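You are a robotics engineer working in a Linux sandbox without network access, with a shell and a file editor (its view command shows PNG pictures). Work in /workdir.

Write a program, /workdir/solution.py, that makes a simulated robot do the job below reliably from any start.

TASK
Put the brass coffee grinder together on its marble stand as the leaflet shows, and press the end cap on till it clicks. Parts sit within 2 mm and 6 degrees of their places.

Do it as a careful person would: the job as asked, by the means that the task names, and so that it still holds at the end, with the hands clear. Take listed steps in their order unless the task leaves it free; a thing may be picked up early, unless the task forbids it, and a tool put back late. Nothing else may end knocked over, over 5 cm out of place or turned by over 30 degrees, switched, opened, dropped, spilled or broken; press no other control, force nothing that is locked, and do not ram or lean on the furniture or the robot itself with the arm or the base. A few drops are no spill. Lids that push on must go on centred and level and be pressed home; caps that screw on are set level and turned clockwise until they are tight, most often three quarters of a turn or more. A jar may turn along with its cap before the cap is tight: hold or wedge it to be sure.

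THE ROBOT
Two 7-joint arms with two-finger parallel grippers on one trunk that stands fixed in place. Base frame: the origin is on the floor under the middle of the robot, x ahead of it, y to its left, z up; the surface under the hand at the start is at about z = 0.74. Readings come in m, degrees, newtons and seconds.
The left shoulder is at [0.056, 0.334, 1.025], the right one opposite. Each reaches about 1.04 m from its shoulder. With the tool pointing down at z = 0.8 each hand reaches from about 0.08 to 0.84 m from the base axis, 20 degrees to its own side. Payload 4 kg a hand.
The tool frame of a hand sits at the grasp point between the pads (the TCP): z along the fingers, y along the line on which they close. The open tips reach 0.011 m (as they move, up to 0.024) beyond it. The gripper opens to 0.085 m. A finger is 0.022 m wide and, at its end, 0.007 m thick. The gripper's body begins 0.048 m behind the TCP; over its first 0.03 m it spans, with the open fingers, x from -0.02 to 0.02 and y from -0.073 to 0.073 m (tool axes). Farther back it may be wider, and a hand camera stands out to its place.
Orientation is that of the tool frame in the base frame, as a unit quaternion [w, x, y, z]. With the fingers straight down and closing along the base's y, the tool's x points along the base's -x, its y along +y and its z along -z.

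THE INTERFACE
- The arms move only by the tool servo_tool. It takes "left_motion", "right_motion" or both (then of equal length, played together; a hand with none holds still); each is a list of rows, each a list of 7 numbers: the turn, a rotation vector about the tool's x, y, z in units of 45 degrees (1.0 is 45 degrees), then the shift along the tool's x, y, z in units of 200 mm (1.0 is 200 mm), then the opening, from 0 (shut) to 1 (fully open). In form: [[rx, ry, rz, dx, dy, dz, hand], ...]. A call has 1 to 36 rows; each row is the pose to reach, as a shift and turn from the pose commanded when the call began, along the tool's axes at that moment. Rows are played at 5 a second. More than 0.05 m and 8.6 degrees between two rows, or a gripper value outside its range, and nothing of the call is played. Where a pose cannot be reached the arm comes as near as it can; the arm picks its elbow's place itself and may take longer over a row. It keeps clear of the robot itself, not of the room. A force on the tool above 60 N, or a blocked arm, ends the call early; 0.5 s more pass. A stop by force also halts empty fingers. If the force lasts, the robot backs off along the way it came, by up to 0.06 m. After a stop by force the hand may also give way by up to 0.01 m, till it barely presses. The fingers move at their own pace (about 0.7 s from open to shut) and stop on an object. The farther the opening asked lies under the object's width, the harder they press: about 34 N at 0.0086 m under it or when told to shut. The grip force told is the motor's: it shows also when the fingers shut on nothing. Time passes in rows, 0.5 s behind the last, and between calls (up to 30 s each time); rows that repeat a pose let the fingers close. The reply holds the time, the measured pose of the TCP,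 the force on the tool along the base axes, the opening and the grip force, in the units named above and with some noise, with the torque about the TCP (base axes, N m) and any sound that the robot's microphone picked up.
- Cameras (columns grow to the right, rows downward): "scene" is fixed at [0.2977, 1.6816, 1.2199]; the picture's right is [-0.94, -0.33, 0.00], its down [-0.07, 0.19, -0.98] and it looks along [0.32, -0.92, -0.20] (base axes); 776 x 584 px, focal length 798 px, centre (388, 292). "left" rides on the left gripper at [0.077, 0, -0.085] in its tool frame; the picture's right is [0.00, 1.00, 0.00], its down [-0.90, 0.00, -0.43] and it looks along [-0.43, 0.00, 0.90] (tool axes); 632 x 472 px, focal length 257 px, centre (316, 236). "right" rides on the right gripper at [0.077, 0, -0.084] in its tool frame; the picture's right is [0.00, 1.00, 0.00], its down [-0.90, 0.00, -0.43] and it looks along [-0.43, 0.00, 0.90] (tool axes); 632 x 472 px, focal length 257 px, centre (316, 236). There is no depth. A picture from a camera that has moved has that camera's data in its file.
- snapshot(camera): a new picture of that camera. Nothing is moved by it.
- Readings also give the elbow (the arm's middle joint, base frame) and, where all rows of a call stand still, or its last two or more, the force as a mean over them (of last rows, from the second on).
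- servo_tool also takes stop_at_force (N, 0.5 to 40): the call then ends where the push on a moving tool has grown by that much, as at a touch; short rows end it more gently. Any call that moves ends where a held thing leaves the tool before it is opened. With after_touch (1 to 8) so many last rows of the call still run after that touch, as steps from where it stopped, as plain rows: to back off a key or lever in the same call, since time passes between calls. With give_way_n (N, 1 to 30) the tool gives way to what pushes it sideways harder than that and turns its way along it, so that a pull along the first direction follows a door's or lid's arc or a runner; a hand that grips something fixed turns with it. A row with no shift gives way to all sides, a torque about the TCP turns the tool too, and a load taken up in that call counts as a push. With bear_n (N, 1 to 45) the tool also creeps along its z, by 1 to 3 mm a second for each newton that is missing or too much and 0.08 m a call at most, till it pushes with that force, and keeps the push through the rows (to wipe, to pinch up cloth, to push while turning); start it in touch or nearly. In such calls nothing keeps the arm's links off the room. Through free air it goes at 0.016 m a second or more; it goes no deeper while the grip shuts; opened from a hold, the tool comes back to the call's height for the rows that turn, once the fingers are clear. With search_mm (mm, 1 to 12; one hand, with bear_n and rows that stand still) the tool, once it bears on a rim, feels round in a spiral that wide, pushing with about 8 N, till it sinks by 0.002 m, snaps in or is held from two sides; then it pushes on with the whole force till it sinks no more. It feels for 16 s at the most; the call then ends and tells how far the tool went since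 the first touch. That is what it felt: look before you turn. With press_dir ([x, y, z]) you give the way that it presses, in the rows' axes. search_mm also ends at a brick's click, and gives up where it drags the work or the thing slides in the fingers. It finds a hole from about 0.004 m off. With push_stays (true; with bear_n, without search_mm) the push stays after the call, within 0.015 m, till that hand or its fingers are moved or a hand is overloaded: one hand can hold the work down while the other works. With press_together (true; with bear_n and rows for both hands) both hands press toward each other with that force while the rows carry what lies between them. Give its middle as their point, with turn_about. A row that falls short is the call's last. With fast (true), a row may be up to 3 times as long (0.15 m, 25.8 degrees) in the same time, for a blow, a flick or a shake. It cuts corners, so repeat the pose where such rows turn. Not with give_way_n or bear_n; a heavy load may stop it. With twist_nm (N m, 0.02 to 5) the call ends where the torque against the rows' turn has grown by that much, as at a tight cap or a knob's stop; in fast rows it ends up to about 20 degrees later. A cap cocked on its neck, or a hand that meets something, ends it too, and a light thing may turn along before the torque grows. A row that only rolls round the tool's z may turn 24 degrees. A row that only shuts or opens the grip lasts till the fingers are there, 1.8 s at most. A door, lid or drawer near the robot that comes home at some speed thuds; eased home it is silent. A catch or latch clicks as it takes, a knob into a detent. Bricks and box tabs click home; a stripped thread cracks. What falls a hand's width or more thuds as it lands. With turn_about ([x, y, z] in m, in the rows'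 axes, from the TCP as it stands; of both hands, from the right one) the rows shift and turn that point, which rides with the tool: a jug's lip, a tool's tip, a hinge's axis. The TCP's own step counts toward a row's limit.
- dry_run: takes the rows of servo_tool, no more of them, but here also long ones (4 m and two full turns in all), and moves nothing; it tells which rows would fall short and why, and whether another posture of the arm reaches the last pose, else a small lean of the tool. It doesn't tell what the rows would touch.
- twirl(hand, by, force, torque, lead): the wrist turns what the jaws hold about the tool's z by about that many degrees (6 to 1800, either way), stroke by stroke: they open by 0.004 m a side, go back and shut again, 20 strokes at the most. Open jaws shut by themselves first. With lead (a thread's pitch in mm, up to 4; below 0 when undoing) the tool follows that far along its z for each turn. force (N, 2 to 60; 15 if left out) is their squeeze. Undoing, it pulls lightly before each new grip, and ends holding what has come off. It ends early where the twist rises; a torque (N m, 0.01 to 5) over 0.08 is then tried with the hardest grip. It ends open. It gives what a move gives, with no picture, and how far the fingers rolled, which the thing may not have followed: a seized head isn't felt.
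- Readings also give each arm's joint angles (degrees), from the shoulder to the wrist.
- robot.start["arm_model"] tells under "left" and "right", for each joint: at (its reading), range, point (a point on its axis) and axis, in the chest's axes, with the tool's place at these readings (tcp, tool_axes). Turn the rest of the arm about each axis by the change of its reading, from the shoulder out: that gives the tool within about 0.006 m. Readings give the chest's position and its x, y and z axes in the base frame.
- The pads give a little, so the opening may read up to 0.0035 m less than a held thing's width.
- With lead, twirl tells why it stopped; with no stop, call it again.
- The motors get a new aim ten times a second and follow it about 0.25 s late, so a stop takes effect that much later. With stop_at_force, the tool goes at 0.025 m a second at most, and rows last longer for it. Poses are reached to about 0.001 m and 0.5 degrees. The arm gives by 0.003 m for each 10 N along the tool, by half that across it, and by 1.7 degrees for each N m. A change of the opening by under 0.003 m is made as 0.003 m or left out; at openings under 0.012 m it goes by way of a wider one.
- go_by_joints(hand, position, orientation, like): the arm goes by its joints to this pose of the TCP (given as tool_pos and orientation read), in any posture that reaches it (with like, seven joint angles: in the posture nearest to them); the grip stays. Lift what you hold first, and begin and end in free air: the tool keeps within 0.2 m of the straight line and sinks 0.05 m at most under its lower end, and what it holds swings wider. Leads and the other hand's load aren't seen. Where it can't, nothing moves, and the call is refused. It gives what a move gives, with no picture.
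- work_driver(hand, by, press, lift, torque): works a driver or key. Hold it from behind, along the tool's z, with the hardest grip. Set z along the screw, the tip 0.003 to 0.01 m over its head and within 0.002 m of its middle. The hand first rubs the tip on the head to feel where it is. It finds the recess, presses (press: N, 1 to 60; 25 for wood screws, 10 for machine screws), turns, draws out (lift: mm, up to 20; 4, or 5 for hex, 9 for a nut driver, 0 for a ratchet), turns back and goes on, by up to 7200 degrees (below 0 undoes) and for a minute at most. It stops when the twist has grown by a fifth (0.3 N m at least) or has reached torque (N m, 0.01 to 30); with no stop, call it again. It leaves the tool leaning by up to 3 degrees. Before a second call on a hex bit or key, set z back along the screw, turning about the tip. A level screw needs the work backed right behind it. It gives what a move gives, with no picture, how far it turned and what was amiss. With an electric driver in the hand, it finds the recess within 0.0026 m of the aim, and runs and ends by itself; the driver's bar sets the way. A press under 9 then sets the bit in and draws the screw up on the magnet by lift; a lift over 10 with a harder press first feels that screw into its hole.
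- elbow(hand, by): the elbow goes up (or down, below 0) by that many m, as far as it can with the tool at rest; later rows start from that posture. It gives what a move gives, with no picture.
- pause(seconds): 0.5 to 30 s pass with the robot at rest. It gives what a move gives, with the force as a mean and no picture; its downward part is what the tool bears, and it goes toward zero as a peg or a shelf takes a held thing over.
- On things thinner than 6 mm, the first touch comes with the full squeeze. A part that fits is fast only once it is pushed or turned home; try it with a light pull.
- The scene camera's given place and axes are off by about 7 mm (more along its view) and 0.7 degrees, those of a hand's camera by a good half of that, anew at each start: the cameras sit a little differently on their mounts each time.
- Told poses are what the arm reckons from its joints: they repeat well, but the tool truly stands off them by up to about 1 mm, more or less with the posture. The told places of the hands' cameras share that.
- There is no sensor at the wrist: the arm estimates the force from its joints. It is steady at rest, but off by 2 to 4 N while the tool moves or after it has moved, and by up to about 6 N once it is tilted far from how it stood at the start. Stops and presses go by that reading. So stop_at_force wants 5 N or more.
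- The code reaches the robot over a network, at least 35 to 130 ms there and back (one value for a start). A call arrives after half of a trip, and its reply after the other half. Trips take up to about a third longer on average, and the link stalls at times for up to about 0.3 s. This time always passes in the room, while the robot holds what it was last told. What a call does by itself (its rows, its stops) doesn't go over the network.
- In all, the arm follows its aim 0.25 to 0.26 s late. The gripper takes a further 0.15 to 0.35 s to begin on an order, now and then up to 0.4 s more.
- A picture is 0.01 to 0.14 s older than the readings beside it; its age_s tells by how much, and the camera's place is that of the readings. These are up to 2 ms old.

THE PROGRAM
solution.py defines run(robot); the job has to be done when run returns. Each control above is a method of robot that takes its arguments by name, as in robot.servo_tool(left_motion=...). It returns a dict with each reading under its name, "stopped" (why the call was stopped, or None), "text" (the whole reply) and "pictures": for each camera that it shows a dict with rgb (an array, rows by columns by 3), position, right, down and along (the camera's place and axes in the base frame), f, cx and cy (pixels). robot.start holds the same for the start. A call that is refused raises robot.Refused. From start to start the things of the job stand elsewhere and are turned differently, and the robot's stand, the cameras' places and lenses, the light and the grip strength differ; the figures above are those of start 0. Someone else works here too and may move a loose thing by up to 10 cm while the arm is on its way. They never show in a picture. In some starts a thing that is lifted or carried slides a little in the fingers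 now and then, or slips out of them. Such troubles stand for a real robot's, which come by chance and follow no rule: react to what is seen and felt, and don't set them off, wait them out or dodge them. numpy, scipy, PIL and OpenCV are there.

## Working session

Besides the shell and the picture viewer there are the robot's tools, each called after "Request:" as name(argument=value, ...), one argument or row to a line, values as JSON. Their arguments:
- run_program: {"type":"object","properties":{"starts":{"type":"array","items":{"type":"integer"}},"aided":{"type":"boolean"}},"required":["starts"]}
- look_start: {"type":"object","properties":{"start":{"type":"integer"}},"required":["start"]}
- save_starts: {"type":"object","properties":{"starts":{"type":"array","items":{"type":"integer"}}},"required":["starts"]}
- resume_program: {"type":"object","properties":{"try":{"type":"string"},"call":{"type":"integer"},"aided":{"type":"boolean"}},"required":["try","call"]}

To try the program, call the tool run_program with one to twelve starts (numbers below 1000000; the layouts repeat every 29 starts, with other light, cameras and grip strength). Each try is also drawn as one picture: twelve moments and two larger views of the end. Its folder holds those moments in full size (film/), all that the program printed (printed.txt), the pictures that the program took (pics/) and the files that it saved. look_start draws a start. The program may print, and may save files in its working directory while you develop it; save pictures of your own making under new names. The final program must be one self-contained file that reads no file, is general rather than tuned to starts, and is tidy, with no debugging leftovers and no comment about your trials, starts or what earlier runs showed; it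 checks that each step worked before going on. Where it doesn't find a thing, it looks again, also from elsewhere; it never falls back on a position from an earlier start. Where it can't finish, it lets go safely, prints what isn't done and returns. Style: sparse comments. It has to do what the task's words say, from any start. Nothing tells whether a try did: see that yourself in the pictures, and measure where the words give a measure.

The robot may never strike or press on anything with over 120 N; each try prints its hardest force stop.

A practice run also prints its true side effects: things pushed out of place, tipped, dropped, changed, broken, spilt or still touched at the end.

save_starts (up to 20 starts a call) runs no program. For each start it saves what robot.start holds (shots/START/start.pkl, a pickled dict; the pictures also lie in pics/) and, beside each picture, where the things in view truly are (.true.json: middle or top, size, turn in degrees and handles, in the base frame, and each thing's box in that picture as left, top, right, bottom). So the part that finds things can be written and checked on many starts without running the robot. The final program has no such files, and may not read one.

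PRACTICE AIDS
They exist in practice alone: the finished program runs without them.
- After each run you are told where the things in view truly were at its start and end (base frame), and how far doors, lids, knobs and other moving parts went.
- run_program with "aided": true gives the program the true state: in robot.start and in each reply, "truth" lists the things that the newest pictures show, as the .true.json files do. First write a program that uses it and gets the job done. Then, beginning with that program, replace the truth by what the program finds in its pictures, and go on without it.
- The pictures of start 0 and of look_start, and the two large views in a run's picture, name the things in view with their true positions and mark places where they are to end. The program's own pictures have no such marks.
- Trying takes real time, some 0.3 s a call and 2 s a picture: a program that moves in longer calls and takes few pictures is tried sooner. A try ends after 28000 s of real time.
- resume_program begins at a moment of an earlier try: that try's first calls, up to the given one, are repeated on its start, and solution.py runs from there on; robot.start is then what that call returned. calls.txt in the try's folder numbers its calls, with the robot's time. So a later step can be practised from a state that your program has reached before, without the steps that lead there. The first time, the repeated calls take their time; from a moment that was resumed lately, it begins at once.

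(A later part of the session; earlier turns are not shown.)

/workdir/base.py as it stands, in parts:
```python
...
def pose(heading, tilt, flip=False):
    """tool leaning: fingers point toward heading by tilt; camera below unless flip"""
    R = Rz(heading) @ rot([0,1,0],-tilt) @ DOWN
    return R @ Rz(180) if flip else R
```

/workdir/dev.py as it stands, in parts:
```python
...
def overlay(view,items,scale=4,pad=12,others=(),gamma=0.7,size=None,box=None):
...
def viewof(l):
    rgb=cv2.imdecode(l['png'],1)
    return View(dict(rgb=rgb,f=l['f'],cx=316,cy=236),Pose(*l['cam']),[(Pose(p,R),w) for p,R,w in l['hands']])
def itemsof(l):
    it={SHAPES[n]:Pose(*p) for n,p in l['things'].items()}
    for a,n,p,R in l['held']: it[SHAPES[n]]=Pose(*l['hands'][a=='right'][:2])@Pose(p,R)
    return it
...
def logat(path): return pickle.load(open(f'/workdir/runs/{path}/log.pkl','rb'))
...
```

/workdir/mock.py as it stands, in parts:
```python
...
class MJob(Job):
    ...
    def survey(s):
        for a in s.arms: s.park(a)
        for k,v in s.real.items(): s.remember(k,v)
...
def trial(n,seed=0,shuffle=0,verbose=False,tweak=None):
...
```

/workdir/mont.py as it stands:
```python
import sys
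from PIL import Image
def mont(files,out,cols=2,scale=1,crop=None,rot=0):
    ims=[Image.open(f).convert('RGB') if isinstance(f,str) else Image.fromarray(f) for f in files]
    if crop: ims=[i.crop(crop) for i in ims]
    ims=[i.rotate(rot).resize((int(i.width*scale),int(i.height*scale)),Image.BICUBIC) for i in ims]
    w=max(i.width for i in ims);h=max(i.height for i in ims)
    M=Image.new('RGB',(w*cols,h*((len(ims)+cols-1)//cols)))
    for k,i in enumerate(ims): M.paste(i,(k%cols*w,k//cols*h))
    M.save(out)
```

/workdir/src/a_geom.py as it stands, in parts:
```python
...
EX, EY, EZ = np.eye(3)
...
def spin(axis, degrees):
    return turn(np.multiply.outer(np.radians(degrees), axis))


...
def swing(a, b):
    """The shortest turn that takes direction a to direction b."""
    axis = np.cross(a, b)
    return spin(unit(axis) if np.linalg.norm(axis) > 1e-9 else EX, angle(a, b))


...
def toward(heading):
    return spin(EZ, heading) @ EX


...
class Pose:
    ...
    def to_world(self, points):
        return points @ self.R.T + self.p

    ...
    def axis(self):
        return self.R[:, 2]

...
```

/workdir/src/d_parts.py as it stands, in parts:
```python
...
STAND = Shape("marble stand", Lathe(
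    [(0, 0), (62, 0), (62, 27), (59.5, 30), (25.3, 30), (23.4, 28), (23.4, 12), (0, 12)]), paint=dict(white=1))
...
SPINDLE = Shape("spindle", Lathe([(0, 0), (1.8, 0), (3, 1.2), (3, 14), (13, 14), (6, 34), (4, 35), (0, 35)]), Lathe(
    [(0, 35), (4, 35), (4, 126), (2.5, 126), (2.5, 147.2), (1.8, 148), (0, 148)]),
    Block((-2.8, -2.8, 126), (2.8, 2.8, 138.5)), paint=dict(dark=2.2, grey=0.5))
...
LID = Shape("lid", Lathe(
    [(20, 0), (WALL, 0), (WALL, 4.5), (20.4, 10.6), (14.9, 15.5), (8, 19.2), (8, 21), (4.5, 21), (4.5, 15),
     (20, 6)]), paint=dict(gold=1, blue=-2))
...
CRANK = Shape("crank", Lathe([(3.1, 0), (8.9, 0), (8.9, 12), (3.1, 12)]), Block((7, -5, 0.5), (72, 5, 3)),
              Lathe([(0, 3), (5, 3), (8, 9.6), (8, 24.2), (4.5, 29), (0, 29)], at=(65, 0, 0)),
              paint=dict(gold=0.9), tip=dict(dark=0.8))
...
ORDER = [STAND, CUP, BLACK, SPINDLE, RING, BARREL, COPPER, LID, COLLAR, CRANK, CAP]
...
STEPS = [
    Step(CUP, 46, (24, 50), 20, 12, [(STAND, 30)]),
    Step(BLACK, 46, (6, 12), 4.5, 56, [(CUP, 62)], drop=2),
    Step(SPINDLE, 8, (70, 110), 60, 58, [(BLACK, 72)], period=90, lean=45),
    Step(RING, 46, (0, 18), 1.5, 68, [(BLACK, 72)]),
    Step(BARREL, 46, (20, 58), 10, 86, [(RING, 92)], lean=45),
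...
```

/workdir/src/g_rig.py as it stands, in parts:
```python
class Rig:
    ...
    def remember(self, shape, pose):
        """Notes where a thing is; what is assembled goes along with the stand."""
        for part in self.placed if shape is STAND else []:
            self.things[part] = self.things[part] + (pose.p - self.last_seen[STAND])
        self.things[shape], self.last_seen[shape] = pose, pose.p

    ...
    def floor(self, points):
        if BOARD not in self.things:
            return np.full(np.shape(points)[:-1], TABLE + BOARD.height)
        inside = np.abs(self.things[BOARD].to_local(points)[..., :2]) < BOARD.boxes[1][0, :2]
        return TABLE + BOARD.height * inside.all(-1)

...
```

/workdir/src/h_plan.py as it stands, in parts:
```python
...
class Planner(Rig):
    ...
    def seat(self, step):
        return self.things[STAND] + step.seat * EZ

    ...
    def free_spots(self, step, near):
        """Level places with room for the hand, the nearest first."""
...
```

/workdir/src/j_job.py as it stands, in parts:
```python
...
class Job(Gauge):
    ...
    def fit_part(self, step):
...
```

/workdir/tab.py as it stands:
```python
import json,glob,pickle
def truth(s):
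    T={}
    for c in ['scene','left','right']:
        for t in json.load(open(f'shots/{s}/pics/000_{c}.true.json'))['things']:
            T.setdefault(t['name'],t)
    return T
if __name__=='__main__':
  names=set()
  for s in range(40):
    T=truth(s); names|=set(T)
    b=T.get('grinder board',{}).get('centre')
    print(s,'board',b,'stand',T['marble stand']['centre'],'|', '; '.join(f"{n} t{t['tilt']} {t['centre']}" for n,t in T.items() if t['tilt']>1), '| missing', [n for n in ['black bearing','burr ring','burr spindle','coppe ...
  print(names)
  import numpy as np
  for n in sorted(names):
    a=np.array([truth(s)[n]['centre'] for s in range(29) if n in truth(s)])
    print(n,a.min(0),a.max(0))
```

Request:
run_program(
  starts=[0,7,8,1,5,15,18,20],
  aided=true,
)

```text
start 0: the program ran to its end; ended at 378 s after 333 calls; force stops 0; side effects: none; picture: runs/018_start0/film.png
truly, at the start (base frame, m): marble stand middle [0.488, -0.061, 0.763], turned -44.0 degrees; grinder cup middle [0.729, 0.416, 0.777], turned 59.0 degrees; black bearing middle [0.659, -0.347, 0.757], turned -109.0 degrees; burr spindle middle [0.67, -0.085, 0.827], turned -90.0 degrees; burr ring middle [0.77, 0.336, 0.764], turned 131.0 degrees; grinder barrel middle [0.523, -0.198, 0.783], turned -37.0 degrees; copper bearing middle [0.694, 0.214, 0.76], turned 0.0 degrees; domed lid middle [0.486, 0.077, 0.75], turned 107.0 degrees; red collar middle [0.552, 0.301, 0.756], turned 14.0 degrees; grinder crank middle [0.642, 0.476, 0.766], turned -157.0 degrees; end cap middle [0.671, -0.127, 0.761], turned -160.0 degrees
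truly, at the end (base frame, m): marble stand middle [0.453, -0.059, 0.755], turned -44.0 degrees; grinder cup middle [0.453, -0.059, 0.777], turned -2.0 degrees; black bearing middle [0.452, -0.059, 0.804], turned -76.0 degrees; burr spindle middle [0.452, -0.059, 0.872], turned -92.0 degrees; burr ring middle [0.453, -0.059, 0.82], turned 83.0 degrees; grinder barrel middle [0.523, -0.198, 0.783], turned -37.0 degrees; copper bearing middle [0.694, 0.214, 0.76], turned 0.0 degrees; domed lid middle [0.486, 0.077, 0.75], turned 107.0 degrees; red collar middle [0.552, 0.301, 0.756], turned 14.0 degrees; grinder crank middle [0.642, 0.476, 0.766], turned -157.0 degrees; grinder board middle [0.685, 0.075, 0.753], turned -90.0 degrees; turkish delight box middle [0.764, -0.41, 0.751], turned 6.0 degrees; green enamel tin middle [0.495, 0.15, 0.559], turned -90.0 degrees; dried mint box middle [0.77, -0.51, 0.749], turned -5.0 degrees; enamel lid middle [0.645, 0.155, 0.554], turned 180.0 degrees
truly, parts that move: brown mailer left inner wall turns from 90 (shut) to 0 (open) degrees: 0 at the start, 0 to 0 on the way, 0 at the end; brown mailer left wall top turns from 90 (shut) to 0 (open) degrees: 0 at the start, 0 to 0 on the way, 0 at the end
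Trying again: the burr ring slipped out of the fingers
Trying again: the burr ring slipped out of the fingers
Trying again: the fingers did not close on the barrel
Trying again: the fingers did not close on the barrel
Trying again: the fingers did not close on the barrel
Trying again: the fingers did not close on the barrel
Trying again: the fingers did not close on the barrel
Trying again: the fingers did not close on the barrel
KeyboardInterrupt
placed 4 clicked False cpu 51

start 7: the program ran to its end; ended at 473 s after 373 calls; force stops 0; side effects: none; picture: runs/018_start7/film.png
truly, at the start (base frame, m): marble stand middle [0.535, 0.079, 0.767], turned 55.0 degrees; grinder cup middle [0.622, 0.34, 0.777], turned -72.0 degrees; black bearing middle [0.74, -0.178, 0.76], turned -55.0 degrees; burr spindle middle [0.67, -0.085, 0.827], turned -90.0 degrees; burr ring middle [0.767, 0.328, 0.764], turned -64.0 degrees; grinder barrel middle [0.477, -0.096, 0.762], turned 90.0 degrees; copper bearing middle [0.697, 0.253, 0.76], turned -34.0 degrees; domed lid middle [0.495, -0.279, 0.75], turned 39.0 degrees; red collar middle [0.512, 0.218, 0.749], turned -68.0 degrees; grinder crank middle [0.491, 0.4, 0.749], turned -96.0 degrees; end cap middle [0.713, -0.301, 0.761], turned -158.0 degrees; grinder board middle [0.685, 0.075, 0.753], turned -90.0 degrees
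truly, at the end (base frame, m): marble stand middle [0.535, 0.079, 0.767], turned 55.0 degrees; grinder cup middle [0.535, 0.078, 0.789], turned -104.0 degrees; black bearing middle [0.535, 0.078, 0.816], turned -116.0 degrees; burr spindle middle [0.67, -0.085, 0.827], turned -90.0 degrees; burr ring middle [0.767, 0.328, 0.764], turned -64.0 degrees; grinder barrel middle [0.477, -0.096, 0.762], turned 90.0 degrees; copper bearing middle [0.697, 0.253, 0.76], turned -34.0 degrees; domed lid middle [0.495, -0.279, 0.75], turned 39.0 degrees; red collar middle [0.512, 0.218, 0.749], turned -68.0 degrees; grinder crank middle [0.491, 0.4, 0.749], turned -96.0 degrees; end cap middle [0.713, -0.301, 0.761], turned -158.0 degrees; grinder board middle [0.685, 0.075, 0.753], turned -90.0 degrees; grinder leaflet middle [0.995, 0.041, 0.873], turned -92.0 degrees; turkish delight box middle [0.764, -0.41, 0.751], turned 6.0 degrees
truly, parts that move: brown mailer left inner wall turns from 90 (shut) to 0 (open) degrees: 0 at the start, 0 to 0 on the way, 0 at the end; brown mailer left wall top turns from 90 (shut) to 0 (open) degrees: 0 at the start, 0 to 0 on the way, 0 at the end
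Trying again: the spindle is never where it was last seen
Trying again: the spindle is never where it was last seen
Trying again: the spindle is never where it was last seen
Trying again: the spindle is never where it was last seen
Trying again: the spindle is never where it was last seen
Trying again: the spindle is never where it was last seen
Trying again: the spindle is never where it was last seen
Trying again: the spindle is never where it was last seen
KeyboardInterrupt
placed 2 clicked False cpu 149

start 8: the program ran to its end; ended at 664 s after 574 calls; force stops 0; side effects: none; picture: runs/018_start8/film.png
truly, at the start (base frame, m): marble stand middle [0.582, -0.111, 0.767], turned -28.0 degrees; grinder cup middle [0.496, 0.038, 0.77], turned 59.0 degrees; black bearing middle [0.649, -0.353, 0.76], turned -80.0 degrees; burr spindle middle [0.67, -0.235, 0.827], turned -90.0 degrees; burr ring middle [0.642, 0.173, 0.764], turned -108.0 degrees; grinder barrel middle [0.46, -0.285, 0.762], turned -91.0 degrees; copper bearing middle [0.728, 0.136, 0.76], turned 27.0 degrees; domed lid middle [0.583, -0.489, 0.762], turned 162.0 degrees; red collar middle [0.511, 0.297, 0.749], turned 66.0 degrees; grinder crank middle [0.479, 0.173, 0.754], turned 50.0 degrees; end cap middle [0.726, -0.473, 0.761], turned -29.0 degrees; grinder board middle [0.685, -0.075, 0.753], turned -90.0 degrees
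truly, at the end (base frame, m): marble stand middle [0.582, -0.111, 0.767], turned -28.0 degrees; grinder cup middle [0.582, -0.11, 0.789], turned 88.0 degrees; black bearing middle [0.582, -0.111, 0.816], turned -47.0 degrees; burr ring middle [0.582, -0.111, 0.832], turned -92.0 degrees; grinder barrel middle [0.582, -0.111, 0.869], turned -151.0 degrees; copper bearing middle [0.582, -0.11, 0.902], turned -162.0 degrees; domed lid middle [0.582, -0.11, 0.916], turned 95.0 degrees; red collar middle [0.582, -0.11, 0.931], turned 142.0 degrees; grinder crank middle [0.582, -0.143, 0.948], turned -90.0 degrees; end cap middle [0.582, -0.11, 0.958], turned -29.0 degrees
truly, parts that move: brown mailer left inner wall turns from 90 (shut) to 0 (open) degrees: 0 at the start, 0 to 0 on the way, 0 at the end; brown mailer left lid wing turns from 90 (shut) to 0 (open) degrees: 0 at the start, 0 to 0 on the way, 0 at the end
Trying again: the copper bearing slipped out of the fingers
Trying again: the lid slipped out of the fingers
Trying again: the lid slipped out of the fingers
placed 10 clicked True cpu 76

start 1: the program ran to its end; ended at 580 s after 571 calls; force stops 0; side effects: none; picture: runs/018_start1/film.png
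truly, at the start (base frame, m): marble stand middle [0.539, -0.189, 0.767], turned 13.0 degrees; grinder cup middle [0.563, 0.083, 0.777], turned -125.0 degrees; black bearing middle [0.738, -0.378, 0.76], turned 66.0 degrees; burr spindle middle [0.67, -0.185, 0.827], turned -90.0 degrees; burr ring middle [0.743, 0.198, 0.764], turned 55.0 degrees; grinder barrel middle [0.487, -0.062, 0.771], turned -167.0 degrees; copper bearing middle [0.75, 0.064, 0.76], turned -154.0 degrees; domed lid middle [0.523, -0.313, 0.762], turned -47.0 degrees; red collar middle [0.453, 0.225, 0.744], turned -108.0 degrees; grinder crank middle [0.601, 0.359, 0.766], turned -160.0 degrees; end cap middle [0.727, -0.218, 0.761], turned 36.0 degrees; grinder board middle [0.685, -0.025, 0.753], turned -90.0 degrees
truly, at the end (base frame, m): marble stand middle [0.539, -0.189, 0.767], turned 13.0 degrees; grinder cup middle [0.54, -0.189, 0.789], turned -137.0 degrees; black bearing middle [0.539, -0.189, 0.816], turned 118.0 degrees; burr ring middle [0.539, -0.189, 0.832], turned 62.0 degrees; grinder barrel middle [0.538, -0.189, 0.869], turned -144.0 degrees; copper bearing middle [0.539, -0.189, 0.902], turned -144.0 degrees; domed lid middle [0.539, -0.19, 0.916], turned 6.0 degrees; red collar middle [0.539, -0.19, 0.931], turned -42.0 degrees; grinder crank middle [0.54, -0.222, 0.948], turned -90.0 degrees; end cap middle [0.54, -0.19, 0.958], turned 22.0 degrees
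truly, parts that move: brown mailer left inner wall turns from 90 (shut) to 0 (open) degrees: 0 at the start, 0 to 0 on the way, 0 at the end; brown mailer left lid wing turns from 90 (shut) to 0 (open) degrees: 0 at the start, 0 to 0 on the way, 0 at the end; brown mailer left back ear turns from 90 (shut) to 0 (open) degrees: 0 at the start, 0 to 0 on the way, 0 at the end
placed 10 clicked True cpu 69

start 5: the program ran to its end; ended at 474 s after 380 calls; force stops 0; side effects: none; picture: runs/018_start5/film.png
truly, at the start (base frame, m): marble stand middle [0.607, 0.047, 0.767], turned -102.0 degrees; grinder cup middle [0.531, 0.165, 0.765], turned -24.0 degrees; black bearing middle [0.727, -0.348, 0.76], turned 54.0 degrees; burr spindle middle [0.72, -0.135, 0.827], turned -90.0 degrees; burr ring middle [0.72, 0.195, 0.764], turned -38.0 degrees; grinder barrel middle [0.653, -0.079, 0.783], turned -6.0 degrees; copper bearing middle [0.796, 0.246, 0.76], turned -164.0 degrees; domed lid middle [0.632, -0.215, 0.762], turned 180.0 degrees; red collar middle [0.743, 0.431, 0.756], turned 32.0 degrees; grinder crank middle [0.779, 0.349, 0.766], turned 27.0 degrees; end cap middle [0.775, -0.251, 0.761], turned 156.0 degrees; grinder board middle [0.735, 0.025, 0.753], turned -90.0 degrees
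truly, at the end (base frame, m): marble stand middle [0.607, 0.047, 0.767], turned -102.0 degrees; grinder cup middle [0.608, 0.047, 0.789], turned -120.0 degrees; black bearing middle [0.607, 0.047, 0.816], turned 68.0 degrees; burr spindle middle [0.607, 0.047, 0.884], turned -89.0 degrees; burr ring middle [0.607, 0.048, 0.832], turned -57.0 degrees; grinder barrel middle [0.608, 0.047, 0.869], turned -2.0 degrees; copper bearing middle [0.607, 0.046, 0.902], turned 151.0 degrees; domed lid middle [0.661, -0.193, 0.762], turned -167.0 degrees; end cap middle [0.775, -0.251, 0.761], turned 156.0 degrees; grinder board middle [0.735, 0.025, 0.753], turned -90.0 degrees; turkish delight box middle [0.814, -0.46, 0.751], turned 6.0 degrees; dried mint box middle [0.82, -0.56, 0.749], turned -5.0 degrees; fruit leather pack middle [0.945, -0.48, 0.749], turned -8.0 degrees; grinder leaflet middle [1.039, 0.041, 0.873], turned -83.0 degrees
truly, parts that move: brown mailer left inner wall turns from 90 (shut) to 0 (open) degrees: 0 at the start, 0 to 0 on the way, 0 at the end; brown mailer left lid wing turns from 90 (shut) to 0 (open) degrees: 0 at the start, 0 to 0 on the way, 0 at the end
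Trying again: the lid slipped out of the fingers
Trying again: the fingers did not close on the lid
Trying again: the fingers did not close on the lid
Trying again: the fingers did not close on the lid
Trying again: the fingers did not close on the lid
KeyboardInterrupt
placed 6 clicked False cpu 58

start 15: the program ran to its end; ended at 590 s after 523 calls; force stops 0; side effects: none; picture: runs/018_start15/film.png
truly, at the start (base frame, m): marble stand middle [0.527, -0.052, 0.767], turned -118.0 degrees; grinder cup middle [0.541, 0.161, 0.777], turned -78.0 degrees; black bearing middle [0.74, -0.301, 0.76], turned -95.0 degrees; burr spindle middle [0.67, -0.135, 0.827], turned -90.0 degrees; burr ring middle [0.719, 0.222, 0.764], turned 5.0 degrees; grinder barrel middle [0.487, -0.29, 0.771], turned -109.0 degrees; copper bearing middle [0.739, 0.292, 0.76], turned -173.0 degrees; domed lid middle [0.619, -0.234, 0.762], turned 130.0 degrees; red collar middle [0.565, 0.391, 0.756], turned -141.0 degrees; grinder crank middle [0.755, 0.378, 0.766], turned 84.0 degrees; end cap middle [0.723, -0.21, 0.761], turned 167.0 degrees; grinder board middle [0.685, 0.025, 0.753], turned -90.0 degrees
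truly, at the end (base frame, m): marble stand middle [0.541, -0.053, 0.767], turned -117.0 degrees; grinder cup middle [0.541, -0.052, 0.789], turned -93.0 degrees; black bearing middle [0.541, -0.052, 0.816], turned -61.0 degrees; burr ring middle [0.541, -0.053, 0.832], turned -35.0 degrees; grinder barrel middle [0.541, -0.053, 0.869], turned -113.0 degrees; copper bearing middle [0.541, -0.053, 0.902], turned 149.0 degrees; domed lid middle [0.541, -0.053, 0.916], turned 137.0 degrees; red collar middle [0.541, -0.053, 0.931], turned -151.0 degrees; grinder crank middle [0.541, -0.085, 0.948], turned -90.0 degrees; end cap middle [0.541, -0.052, 0.958], turned -148.0 degrees
truly, parts that move: brown mailer left inner wall turns from 90 (shut) to 0 (open) degrees: 0 at the start, 0 to 0 on the way, 0 at the end; brown mailer left wall top turns from 90 (shut) to 0 (open) degrees: 0 at the start, 0 to 0 on the way, 0 at the end; brown mailer left lid wing turns from 90 (shut) to 0 (open) degrees: 0 at the start, 0 to 0 on the way, 0 at the end
placed 10 clicked True cpu 67

start 18: the program ran to its end; ended at 785 s after 807 calls; force stops 0; side effects: hm crank on the floor; picture: runs/018_start18/film.png
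truly, at the start (base frame, m): marble stand middle [0.572, -0.106, 0.767], turned 34.0 degrees; grinder cup middle [0.665, 0.26, 0.777], turned -17.0 degrees; black bearing middle [0.647, -0.435, 0.76], turned 69.0 degrees; burr spindle middle [0.67, -0.235, 0.827], turned -90.0 degrees; burr ring middle [0.741, 0.122, 0.764], turned 39.0 degrees; grinder barrel middle [0.495, -0.234, 0.771], turned -9.0 degrees; copper bearing middle [0.65, 0.034, 0.76], turned 26.0 degrees; domed lid middle [0.484, -0.391, 0.75], turned 179.0 degrees; red collar middle [0.567, 0.139, 0.756], turned 73.0 degrees; grinder crank middle [0.531, 0.271, 0.766], turned 151.0 degrees; end cap middle [0.741, -0.456, 0.761], turned 78.0 degrees
truly, at the end (base frame, m): marble stand middle [0.572, -0.106, 0.767], turned 34.0 degrees; grinder cup middle [0.573, -0.106, 0.789], turned 132.0 degrees; black bearing middle [0.573, -0.106, 0.818], turned -48.0 degrees; burr spindle middle [0.574, -0.107, 0.886], turned -94.0 degrees; burr ring middle [0.573, -0.107, 0.834], turned 10.0 degrees; grinder barrel middle [0.574, -0.107, 0.871], turned -25.0 degrees; copper bearing middle [0.574, -0.108, 0.904], turned 40.0 degrees; domed lid middle [0.574, -0.108, 0.918], turned 147.0 degrees; red collar middle [0.574, -0.108, 0.933], turned 97.0 degrees; end cap middle [0.741, -0.456, 0.761], turned 78.0 degrees; grinder board middle [0.685, -0.075, 0.753], turned -90.0 degrees; grinder leaflet middle [0.979, -0.027, 0.873], turned -89.0 degrees
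truly, parts that move: brown mailer left inner wall turns from 90 (shut) to 0 (open) degrees: 0 at the start, 0 to 0 on the way, 0 at the end; brown mailer left wall top turns from 90 (shut) to 0 (open) degrees: 0 at the start, 0 to 0 on the way, 0 at the end; brown mailer left lid wing turns from 90 (shut) to 0 (open) degrees: 0 at the start, 0 to 0 on the way, 0 at the end
Trying again: the spindle does not go down on its seat
Trying again: the burr ring slipped out of the fingers
Trying again: the crank cannot be gripped where it lies
Trying again: the crank cannot be gripped where it lies
Trying again: the crank cannot be gripped where it lies
Trying again: the crank cannot be gripped where it lies
Trying again: the crank cannot be gripped where it lies
Trying again: the crank cannot be gripped where it lies
Trying again: the crank cannot be gripped where it lies
Trying again: the crank cannot be gripped where it lies
Trying again: the crank cannot be gripped where it lies
Trying again: the crank cannot be gripped where it lies
<run_path>.Trouble: the crank could not be fitted
placed 8 clicked False cpu 101

start 20: the program ran to its end; ended at 41 s after 16 calls; force stops 0; side effects: none; picture: runs/018_start20/film.png
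truly, at the start (base frame, m): marble stand middle [0.572, -0.058, 0.767], turned -64.0 degrees; grinder cup middle [0.532, 0.252, 0.777], turned 127.0 degrees; black bearing middle [0.755, -0.22, 0.76], turned 103.0 degrees; burr spindle middle [0.67, -0.235, 0.827], turned -90.0 degrees; burr ring middle [0.638, 0.163, 0.764], turned 125.0 degrees; grinder barrel middle [0.525, -0.244, 0.783], turned -23.0 degrees; copper bearing middle [0.744, 0.104, 0.76], turned 50.0 degrees; domed lid middle [0.538, -0.378, 0.762], turned -66.0 degrees; red collar middle [0.553, 0.186, 0.756], turned -107.0 degrees; grinder crank middle [0.496, 0.163, 0.754], turned 61.0 degrees; end cap middle [0.713, -0.415, 0.761], turned -81.0 degrees; grinder board middle [0.685, -0.075, 0.753], turned -90.0 degrees
truly, at the end (base frame, m): marble stand middle [0.572, -0.058, 0.767], turned -64.0 degrees; grinder cup middle [0.532, 0.252, 0.777], turned 127.0 degrees; black bearing middle [0.755, -0.22, 0.76], turned 103.0 degrees; burr spindle middle [0.67, -0.235, 0.827], turned -90.0 degrees; burr ring middle [0.638, 0.163, 0.764], turned 125.0 degrees; grinder barrel middle [0.525, -0.244, 0.783], turned -23.0 degrees; copper bearing middle [0.744, 0.104, 0.76], turned 50.0 degrees; domed lid middle [0.538, -0.378, 0.762], turned -66.0 degrees; red collar middle [0.553, 0.186, 0.756], turned -107.0 degrees; grinder crank middle [0.496, 0.163, 0.754], turned 61.0 degrees; end cap middle [0.713, -0.415, 0.761], turned -81.0 degrees
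truly, parts that move: brown mailer left inner wall turns from 90 (shut) to 0 (open) degrees: 0 at the start, 0 to 0 on the way, 0 at the end
KeyboardInterrupt
placed 0 clicked False cpu 52
```

```bash
cd /workdir; python summ.py '018_*' | cut -c1-700; echo; grep -h "stress\|POSE" runs/018_start{1,5,15,18}/notes.txt | grep -v "tilt 0 true 0" | cut -c1-150; echo; grep -v "search" runs/018_start20/notes.txt | cut -c1-160 | head -14
```

```text
start0 drag drag |cup L30 a3>2 |blac R0 a2>3 |spin L60 a3>8 P13/30.2N >-1 |burr L45 !slip L45 !slip L45 a3>1 |barr L60 REFUSED !go_by_joints was refused: it found no way there; nothing moved !grasp L60 REFUSED !go_by_joints was refused: it found no way there; nothing moved !grasp L60 !grasp L60 !grasp L60 !grasp L60 !grasp L60
start1 |topp !the black bearing cannot be gripped where it lies !the black bearing cannot be gripped where it lies !the black bearing cannot be gripped where it lies |topp !the lid cannot be gripped where it lies !the lid cannot be gripped where it lies !the lid cannot be gripped where it lies |cup L30 a3>-0 |blac R0 a2>2 |spin L60 a2>9 P18/31.8N >-0 yaw-114 |burr L45 a2>0 |barr L60 a2>1 |copp L30 a4>2 |lid R0 a5>0 |red L30 a3>0 |cran L15 a3>10 P15/20.6N >-2 yaw-109 a2>3 P6/11.1N >-1 yaw-112 yaw-90 |end R0 a2>-0 P7/21.2N >-2
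start15 drag |topp !the burr ring cannot be gripped where it lies !the burr ring cannot be gripped where it lies !the burr ring cannot be gripped where it lies |topp *R60 |cup L30 a2>1 |blac R30 a3>2 |spin R60 a2>10 P15/26.8N >-1 yaw-80 |burr L45 a2>1 |barr R60 a2>1 |copp L30 a4>3 |lid R0 a4>1 |red L30 a2>0 |cran L45 REFUSED !go_by_joints was refused: it found no way there; nothing moved a2>10 P10/13.9N >-1 yaw-82 yaw-91 |end R0 a2>0 P6/18.1N >-1
start18 |topp *R75 REFUSED !go_by_joints was refused: it found no way there; nothing moved !slip *R75 REFUSED !go_by_joints was refused: it found no way there; nothing moved |topp *L45 |topp !the end cap cannot be gripped where it lies !the end cap cannot be gripped where it lies !the end cap cannot be gripped where it lies |cup L30 REFUSED !go_by_joints was refused: it found no way there; nothing moved a2>1 |blac R30 a3>2 TRUE(0,-1,2,t180) |spin R60 e1 e2 e3 e4 e5 e6 e1 e2 e3 e4 e5 e6 e1 e2 e3 e4 e5 e6 e1 e2 e3 e4 e5 e6 !the spindle does not go down on its seat e1 e2 e3 e4 e5 e6 a14>12 P19/43.5N >-1 TRUE(1,1,2,t0) |burr L45 !slip L45 a2>2 TRUE(1,0,2,t0) |barr R60 a3>1 TRUE(1,0,2,t0) |copp L
start20 |topp !the copper bearing cannot be gripped where it lies !the copper bearing cannot be gripped where it lies !the copper bearing cannot be gripped where it lies |topp !the red collar cannot be gripped where it lies !the red collar cannot be gripped where it lies !the red collar cannot be gripped where it lies |topp !the spindle cannot be gripped where it lies !the spindle cannot be gripped where it lies !the spindle cannot be gripped where it lies |cup L30
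start5 |topp !the copper bearing cannot be gripped where it lies !the copper bearing cannot be gripped where it lies !the copper bearing cannot be gripped where it lies |topp *L75 REFUSED !go_by_joints was refused: it found no way there; nothing moved |cup L30 a3>1 |blac R30 a2>1 |spin R60 a2>7 P14/28.5N >-0 |burr L45 a3>1 |barr R60 a3>1 |copp L30 L30 a5>4 P5/9.6N >1 |lid R15 !slip R15 !grasp R15 R15 !grasp R15 R15 !grasp R15 R15 !grasp R15
start7 |cup L30 a3>1 |blac R0 a2>2 |spin L60 L60 L60 L60 L60 !the spindle is never where it was last seen L60 L60 L60 L60 L60 !the spindle is never where it was last seen L60 L60 L60 L60 L60 !the spindle is never where it was last seen L60 L60 L60 L60 L60 !the spindle is never where it was last seen L60 L60 L60 L60 L60 !the spindle is never where it was last seen L60 L60 L60 L60 L60 !the spindle is never where it was last seen L60 L60 L60 L60 L60 !the spindle is never where it was last seen L60 L60 L60 L60 L60 !the spindle is never where it was last seen
start8 |cup L30 a2>1 |blac R30 a2>2 |spin R60 a3>8 P15/33.3N >-1 |burr L45 a2>1 |barr R90 a2>2 P9/23.6N >-0 |copp L45 REFUSED !go_by_joints was refused: it found no way there; nothing moved !slip L30 a5>3 |lid R0 !slip *R120 R105 *R120 !slip R0 a5>-0 |red L45 a2>1 |cran L30 REFUSED !go_by_joints was refused: it found no way there; nothing moved a2>0 yaw-90 |end R0 a3>0 P8/22.1N >-1

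[16 32s] stress {'black': 180, 'lid': 180, 'skew': 25}
[16 42s] stress {'copper': 180, 'cup': 180, 'soft': 1}
[34 100s] POSE cup tilt 91 true 91 [0.5 0.  0.1]
[16 42s] stress {'burr': 180, 'barrel': 180, 'skew': -10}
[235 306s] POSE barrel tilt 89 true 90 [ 1.  -0.8  0.3]
[16 42s] stress {'black': 180, 'crank': 180, 'end': 90}
[104 226s] POSE black bearing tilt 0 true 180 [ 0.  -0.9 -0. ]
[804 785s] POSE crank tilt 84 true 87 [  556.9 -1038.1   741.9]
[804 785s] POSE crank tilt 84 true 87 [  556.9 -1038.1   741.9]
[804 785s] POSE crank tilt 84 true 87 [  556.9 -1038.1   741.9]
[804 785s] POSE crank tilt 84 true 87 [  556.9 -1038.1   741.9]
[804 785s] POSE crank tilt 84 true 87 [  556.9 -1038.1   741.9]
[804 785s] POSE crank tilt 84 true 87 [  556.9 -1038.1   741.9]
[804 785s] POSE crank tilt 84 true 87 [  556.9 -1038.1   741.9]
[804 785s] POSE crank tilt 84 true 87 [  556.9 -1038.1   741.9]
[804 785s] POSE crank tilt 84 true 87 [  556.9 -1038.1   741.9]
[804 785s] POSE crank tilt 84 true 87 [  556.9 -1038.1   741.9]

[6 17s] park left
[15 38s] park right
[16 41s] stress {'copper': 180, 'red': 90, 'spindle': 90}
[16 41s] ===== topple copper bearing
[16 41s] POSE copper bearing tilt 0 true 0 [ 0.2 -1.2 -0. ]
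[16 41s] TROUBLE the copper bearing cannot be gripped where it lies
[16 41s] POSE copper bearing tilt 0 true 0 [ 0.2 -1.2 -0. ]
[16 41s] TROUBLE the copper bearing cannot be gripped where it lies
[16 41s] POSE copper bearing tilt 0 true 0 [ 0.2 -1.2 -0. ]
[16 41s] TROUBLE the copper bearing cannot be gripped where it lies
[16 41s] ===== topple red collar
[16 41s] POSE red collar tilt 0 true 0 [ 0.3 -1.3  0. ]
[16 41s] TROUBLE the red collar cannot be gripped where it lies
[16 41s] POSE red collar tilt 0 true 0 [ 0.3 -1.3  0. ]
```

```bash
cd /workdir; echo S0; sed -n '/===== barrel/,$p' runs/018_start0/notes.txt | cut -c1-230 | head -14; echo S7; sed -n '/===== spindle/,$p' runs/018_start7/notes.txt | cut -c1-200 | head -10; echo S5; sed -n '/===== lid/,$p' runs/018_start5/notes.txt | cut -c1-200 | head -22
```

```text
S0
[262 321s] ===== barrel
[262 321s] POSE barrel tilt 0 true 0 [ 1.2  0.7 -0. ]
[262 321s] plan barrel left True 60 [  8.  66. -25.  74. -51.  52. -57.]
[263 324s]   refused go_by_joints it found no way there; nothing moved
[263 324s] TROUBLE go_by_joints was refused: it found no way there; nothing moved
[268 327s] confirm barrel 1.3 [-1.9 -2.4  0. ] 0
[272 331s]   reply servo_tool stopped in row 4 (left hand): the force on the tool changed by as much as was asked (hand on the other arm); the commanded pose now lies on the row's line, as far along as the tool got [("left joints 
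[273 332s] grasp 0.029580005893338764 0.0729
[276 334s] TROUBLE the fingers did not close on the barrel
[276 334s] POSE barrel tilt 0 true 0 [-0.6 -1.8  0. ]
[276 334s] plan barrel left True 60 [  8.  66. -25.  74. -51.  51. -57.]
[276 334s]   refused go_by_joints it found no way there; nothing moved
[276 334s] TROUBLE go_by_joints was refused: it found no way there; nothing moved
[279 336s] confirm barrel 1.32 [ 0.4  0.3 -0. ] 0
S7
[92 148s] ===== spindle
[92 148s] POSE spindle tilt 0 true 0 [ 0.7  1.1 -1. ]
[92 148s] plan spindle left True 60 [  2.  77. -25.  34. -36.  81. -75.]
[98 156s] confirm spindle 0.26 [ 0.6 -1.5 -0. ] 0
[98 156s] search spindle [(0.27, [671, -86, 826]), (0.37, [516, -48, 761]), (0.3, [816, -203, 760]), (0.24, [702, -159, 762]), (0.35, [553, -88, 764]), (0.12, [516, -27, 760]), (0.17, [567, -54, 761])
[104 163s] search spindle [(1.06, [670, -84, 826])]
[104 163s] POSE spindle tilt 0 true 0 [ 0.5  1.2 -1. ]
[104 163s] plan spindle left True 60 [  2.  77. -25.  34. -36.  81. -75.]
[107 166s] confirm spindle 0.3 [ 0.3 -3.6  0. ] 0
[107 166s] search spindle [(0.28, [671, -86, 826]), (0.37, [514, -51, 760]), (0.27, [816, -200, 760]), (0.21, [702, -155, 763]), (0.38, [554, -89, 764]), (0.16, [625, -11, 761]), (0.15, [565, -55, 761
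S5
[331 400s] ===== lid
[331 400s] POSE lid tilt 0 true 0 [0.2 0.5 0.5]
[331 400s] plan lid right True 15 [-11.  50. -25.  75.   5.  56. -98.]
[334 405s] confirm lid 1.08 [-0.6  0.2 -0. ] 0
[338 412s]   reply servo_tool stopped in row 3 (right hand): the held thing left the tool; the commanded pose is now the measured one [("right joints allow a turn about the tool's z of", [110.0, -310.
[339 413s] TROUBLE the lid slipped out of the fingers
[344 419s] search lid [(1.09, [633, -213, 762])]
[344 419s] POSE lid tilt 0 true 0 [-0.8  0.5  0.5]
[344 419s] plan lid right True 15 [-11.  50. -25.  75.   5.  56. -98.]
[347 424s] confirm lid 1.08 [ 0.2 -0.2 -0. ] 0
[350 430s] grasp 0.00027849258980369897 0.0189
[352 434s] TROUBLE the fingers did not close on the lid
[352 434s] POSE lid tilt 0 true 0 [-7.6 -5.7  0.5]
[352 434s] plan lid right True 15 [-11.  50. -25.  75.   5.  56. -98.]
[354 436s] confirm lid 1.1 [ 7.1  5.8 -0. ] 0
[354 436s] POSE lid tilt 0 true 0 [-0.4  0.   0.5]
[354 436s] plan lid right True 15 [-10.  51. -25.  73.   5.  57. -99.]
[356 438s] confirm lid 1.1 [-0.1 -0.1 -0. ] 0
[359 443s] grasp 0.0011178220689085326 0.0185
[361 447s] TROUBLE the fingers did not close on the lid
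[361 447s] POSE lid tilt 0 true 0 [-8.5 -4.1  0.5]
[361 447s] plan lid right True 15 [-10.  51. -25.  73.   5.  57. -99.]
```

```bash
cd /workdir; cat > t25.py <<'P'
from dev import *
ims=[]
log=logat('018_start0'); l=[l for l in log if l['n']==268][0]; v=viewof(l); ims.append(v.rgb)
print([(np.round(h[0],3),Pose(*h[:2]).axis.round(2)) for h in l['hands']])
log=logat('018_start7'); l=[l for l in log if l['n']==98][0]; v=viewof(l); it=itemsof(l)
ims.append(overlay(v,[(SPINDLE,it[SPINDLE])],scale=1,box=(0,0,632,472),gamma=1))
log=logat('018_start5'); l=[l for l in log if l['n']==347][0]; v=viewof(l); it=itemsof(l)
ims.append(overlay(v,[(LID,it[LID])],scale=2,box=(158,118,474,354),gamma=1))
f=sorted(glob.glob('runs/018_start0/film/*'))[-1]; ims.append(cv2.resize(cv2.imread(f)[...,::-1],(632,472)))
cv2.imwrite('pics/a.png',np.vstack([np.hstack(ims[:2]),np.hstack(ims[2:])])[...,::-1])
P
python t25.py; ls runs/018_start0/film; sed -n '/topple crank/,/===== cup/p' runs/018_start18/notes.txt | cut -c1-200 | head -12; sed -n '/===== crank/,$p' runs/018_start18/notes.txt | cut -c1-250 | head -5
```

```text
[(array([ 0.54, -0.13,  0.83]), array([-0.23, -0.84, -0.49])), (array([ 0.53, -0.13,  0.87]), array([-0.4 ,  0.41, -0.82]))]
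00_0s.png
01_28s.png
02_69s.png
03_87s.png
04_106s.png
05_128s.png
06_161s.png
07_189s.png
08_222s.png
09_263s.png
10_332s.png
11_378s.png
[45 131s] ===== topple crank
[45 131s] POSE crank tilt 0 true 0 [-0.3 -1.3  0.5]
[45 131s] plan crank left False 45 [ 22.  69. -25.  49.  48. 105.  29.]
[48 148s] confirm crank 1.04 [-0.2  1.4  0. ] 0
[53 154s] hold 0.53 [-0.1 -0.1 -0.2] [-0.2 -0.1 -0.5]
[58 164s] hold 0.55 [-0.6  0.1  0.9] [ 0.2 -0.2  0.3]
[60 169s]   reply servo_tool None [("left joints allow a turn about the tool's z of", [90.0, -330.0]), ('heard', 'thud, thud')]
[61 171s] ===== topple end cap
[61 171s] POSE end cap tilt 0 true 0 [ 0.3 -0.7 -0. ]
[61 171s] TROUBLE the end cap cannot be gripped where it lies
[61 171s] POSE end cap tilt 0 true 0 [ 0.3 -0.7 -0. ]
[61 171s] TROUBLE the end cap cannot be gripped where it lies
[783 758s] ===== crank
[788 766s] search crank [(0.26, [420, 368, 754]), (0.19, [623, 436, 755]), (0.31, [495, 385, 754])]
[804 785s] search crank [(0.57, [899, -590, 751]), (0.15, [573, 90, 767]), (0.33, [634, 450, 750]), (0.22, [886, 425, 754]), (0.17, [599, -175, 767]), (0.24, [564, -35, 767]), (0.22, [535, 445, 754]), (0.23, [761, 447, 754])]
[804 785s] POSE crank tilt 84 true 87 [  556.9 -1038.1   741.9]
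[804 785s] TROUBLE the crank cannot be gripped where it lies
```

View /workdir/pics/a.png

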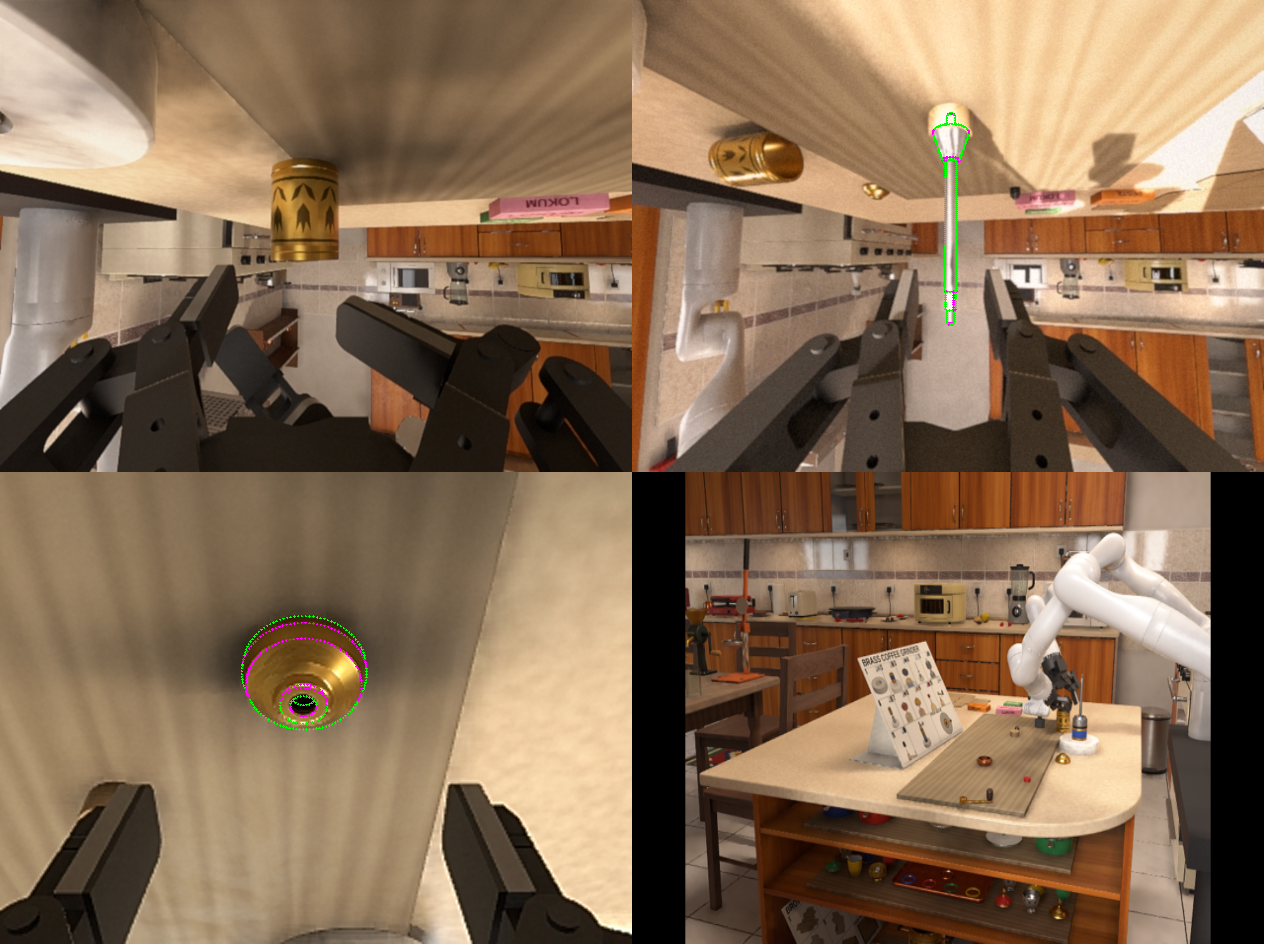

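```bash
cd /workdir; sed -n '/===== lid/,/===== red/p' runs/018_start8/notes.txt | grep -v "mouth\|held\|moved\|align" | cut -c1-170; cat > t27.py <<'P'
from mock import *
import sys
def mk(sh,roll):
    def tweak(J,rng):
        p=J.real[sh]; J.things=dict(J.real); spot=p.p+toward(rng.uniform(0,360))*0.0
        if sh is SPINDLE or p.tilt>1:
            spot=J.free_spots([s for s in STEPS if s.part is sh][0],p.p+toward(rng.uniform(0,360))*0.15)[0]
        R=spin(EZ,rng.uniform(0,360))@spin(EY if sh is CRANK and roll>120 else EX,roll); q=Pose(spot,R); h=q.to_world(sh.hull)
        J.real[sh]=q+-(h[:,2]-J.floor(h).max()).min()*EZ; J.things={}
        step=[s for s in STEPS if s.part is sh][0]
        def work():
            J.survey()
            if J.things[STAND].tilt>1: J.remember(STAND,Pose([0.56,J.things[STAND].p[1],0.752]))
            for s in STEPS[:STEPS.index(step)]: J.remember(s.part,J.seat(s)); J.placed.append(s.part)
            pd=J.let_go
            def let_go(arm,pose):
                t=pose.tilt; J.robot.out.append('t%.0f'%t)
                pd(arm,pose)
                if 3<t<75: J.things[sh]=Pose([*pose.p[:2],J.floor(pose.p)],swing(pose.axis,EZ)@pose.R)
            J.let_go=let_go
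            J.fit_part(step)
        J.work=work
    return tweak
import builtins; pr=print
import dev; 
for name,roll in [(a.split(':')[0],int(a.split(':')[1])) for a in sys.argv[1:]]:
    sh=[s for s in ORDER if s.name.startswith(name)][0]; print('==',name,roll)
    for n in (1,5,15,18,20,23): trial(n,0,0,False,mk(sh,roll))
P
export OMP_NUM_THREADS=1; (python t27.py black:180 copper:180 lid:180 burr:180 | grep -v Trying > m1.txt & python t27.py spindle:94 end:90 red:90 crank:195 cup:180 | grep -v Trying > m2.txt; wait); cat m1.txt m2.txt | sed 's/near 0.[0-9]* Pl Pr//' | cut -c1-110
```

```text
[324 370s] ===== lid
[324 370s] POSE lid tilt 0 true 0 [-0.   1.1  0.5]
[324 370s] plan lid right True 0 [ -31.   46.  -25.   81.   21.   57. -134.]
[327 374s] confirm lid 1.09 [ 0.4 -0.5 -0. ] 0
[332 381s] hold 0.51 [-0.4 -0.   0.7] [-0.  -0.4 -0. ]
[336 389s] TROUBLE the lid slipped out of the fingers
[341 395s] search lid [(0.87, [594, -206, 762])]
[341 395s] POSE lid tilt 180 true 180 [0.6 1.2 0.5]
[341 395s] plan lid right False 120 [-35.  67. -25.  77. -35.  67. 132.]
[344 414s] confirm lid 1.0 [-0.2 -1.8  0. ] 180
[349 421s] hold 0.53 [-0.3 -0.1  0.9] [-0.1 -0.2 -0.2]
[355 432s] hold 0.55 [-1.  -0.  -0.9] [0.1 0.1 0.1]
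[360 439s] POSE lid tilt 70 true 180 [-32.   44.1  14.9]
[360 439s] plan lid right True 105 [  9.  44. -25. 103.  67.  59.  45.]
[363 443s] confirm lid 0.19 [ 6.7 -9.1 -0.5] 67
[363 443s] search lid [(0.88, [617, -373, 762])]
[363 443s] POSE lid tilt 180 true 180 [-0.2 -0.4  0.5]
[363 443s] plan lid right False 120 [-42.  78. -25.  46. -25.  92. 126.]
[366 456s] confirm lid 1.01 [-0.1 -0.4  0. ] 180
[371 462s] hold 0.54 [ 0.  -0.   1.1] [0. 1. 0.]
[373 467s] TROUBLE the lid slipped out of the fingers
[378 482s] search lid [(1.09, [556, -405, 762])]
[378 482s] POSE lid tilt 0 true 0 [0.5 1.3 0.5]
[378 482s] plan lid right True 0 [ -24.   41.  -25.   91.   21.   52. -128.]
[381 487s] confirm lid 1.11 [ 0.3 -0.6 -0. ] 0
[386 493s] hold 0.51 [-1.2 -0.1  1.6] [-0.3 -0.8 -0. ]
[391 499s] hold 0.54 [ 0.4  0.  -0.3] [ 0.1 -0.2 -0. ]
[405 507s] entered 0 -4.2 [-0.  -0.2  1. ]
[423 516s] entered 0 -3.8 [ 0.3 -0.3  0.4]
[425 518s] lowered -0.1 [1.  0.1 0.4]
[430 521s]   inspect 2 0.5 [-0.1  1.   0.2] 0.3 59.7
[430 521s] TRUE domed lid [0. 1.] z 0 tilt 0 yaw 95.0
[430 521s] ===== red collar
== black 180
1 OK   72s 31c cpu 5  blac:r*120 t70 blac:r30 t0
5 OK   80s 32c cpu 6  blac:r*120 t70 blac:r30 t0
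15 OK   91s 28c cpu 5  blac:r*120^ t70 blac:r30 t0
18 OK   80s 32c cpu 6  blac:r*120 t70 blac:r30 t0
20 OK   93s 30c cpu 6  blac:l*120^ t70 blac:l30 Pl t0
23 OK   86s 28c cpu 4  blac:l*120^ t70 blac:l30 t0
== copper 180
1 OK   76s 34c cpu 5  copp:l*120 t70 copp:l30 t0
5 OK   86s 35c cpu 5  copp:l*120 t70 copp:l30 t0
15 OK   85s 34c cpu 5  copp:l*120 t70 copp:l30 t0
18 OK   90s 35c cpu 7  copp:l*120 t70 copp:l30 t0
20 OK   88s 35c cpu 6  copp:l*120 t70 copp:l30 t0
23 OK   90s 35c cpu 6  copp:l*120 t70 copp:l30 t0
== lid 180
1 OK   74s 32c cpu 9  lid:r*105 t55 lid:r0 t0
5 OK   86s 32c cpu 7  lid:r*105 t55 lid:r15 t0
15 OK   84s 34c cpu 9  lid:r*135 t90 lid:r105 t0
18 OK   99s 36c cpu 7  lid:r*150 t90 lid:r105 t0
20 OK   85s 32c cpu 7  lid:r*105 t55 lid:r0 t0
23 OK   84s 32c cpu 7  lid:r*105 t55 lid:r0 t0
== burr 180
1 OK   75s 31c cpu 6  burr:l*120 t70 burr:l45 t0
5 OK   93s 32c cpu 7  burr:l*120 t70 burr:l45 t0
15 OK   84s 31c cpu 6  burr:l*120 t70 burr:l45 t0
18 OK   88s 32c cpu 7  burr:l*120 t70 burr:l45 t0
20 OK   83s 31c cpu 7  burr:l*120 t70 burr:l45 t0
23 OK   91s 32c cpu 6  burr:l*120 t70 burr:l45 t0
== spindle 94
1 OK   66s 20c cpu 1  spin:r90^ t0
5 FAIL 26s 2c cpu 3  FAIL the spindle could not be fitted
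15 FAIL 27s 2c cpu 7  FAIL the spindle could not be fitted
18 OK   69s 20c cpu 1  spin:r90 t0
20 OK   65s 21c cpu 2  spin:r105 t0
23 FAIL 27s 2c cpu 7  FAIL the spindle could not be fitted
== end 90
1 OK   61s 20c cpu 1  end :r90 t0
5 OK   58s 18c cpu 1  end :r90 t0
15 OK   59s 18c cpu 1  end :r90 t0
18 OK   58s 18c cpu 1  end :r90 t0
20 OK   56s 18c cpu 1  end :r90 t0
23 OK   56s 18c cpu 1  end :r90 t0
== red 90
1 OK   47s 18c cpu 2  red :l90 t0
5 OK   58s 18c cpu 1  red :l75 t0
15 OK   59s 18c cpu 1  red :l90 t0
18 OK   59s 18c cpu 1  red :l90 t0
20 OK   67s 18c cpu 1  red :l75^ t0
23 OK   61s 18c cpu 1  red :l90 t0
== crank 195
1 FAIL 17s 2c cpu 35  FAIL the crank could not be fitted
5 FAIL 26s 2c cpu 46  FAIL the crank could not be fitted
15 FAIL 27s 2c cpu 35  FAIL the crank could not be fitted
18 OK   82s 32c cpu 7  cran:l*135 t70 cran:l30 t0
20 OK   100s 34c cpu 10  cran:r*135 t70 cran:l30 Pr t0
23 OK   81s 31c cpu 4  cran:l*120 t55 cran:l30 t0
== cup 180
1 OK   84s 31c cpu 5  cup:l*120^ t70 cup:l30 t0
5 OK   83s 28c cpu 3  cup:l*105 t55 cup:l30 t0
15 OK   91s 35c cpu 4  drag8 cup:l*105 t55 cup:l30 t0
18 OK   80s 32c cpu 4  cup:l*120 t70 cup:l30 t0
20 OK   81s 32c cpu 4  cup:l*120 t70 cup:l30 t0
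23 OK   84s 31c cpu 4  cup:l*120 t70 cup:l30 t0
```

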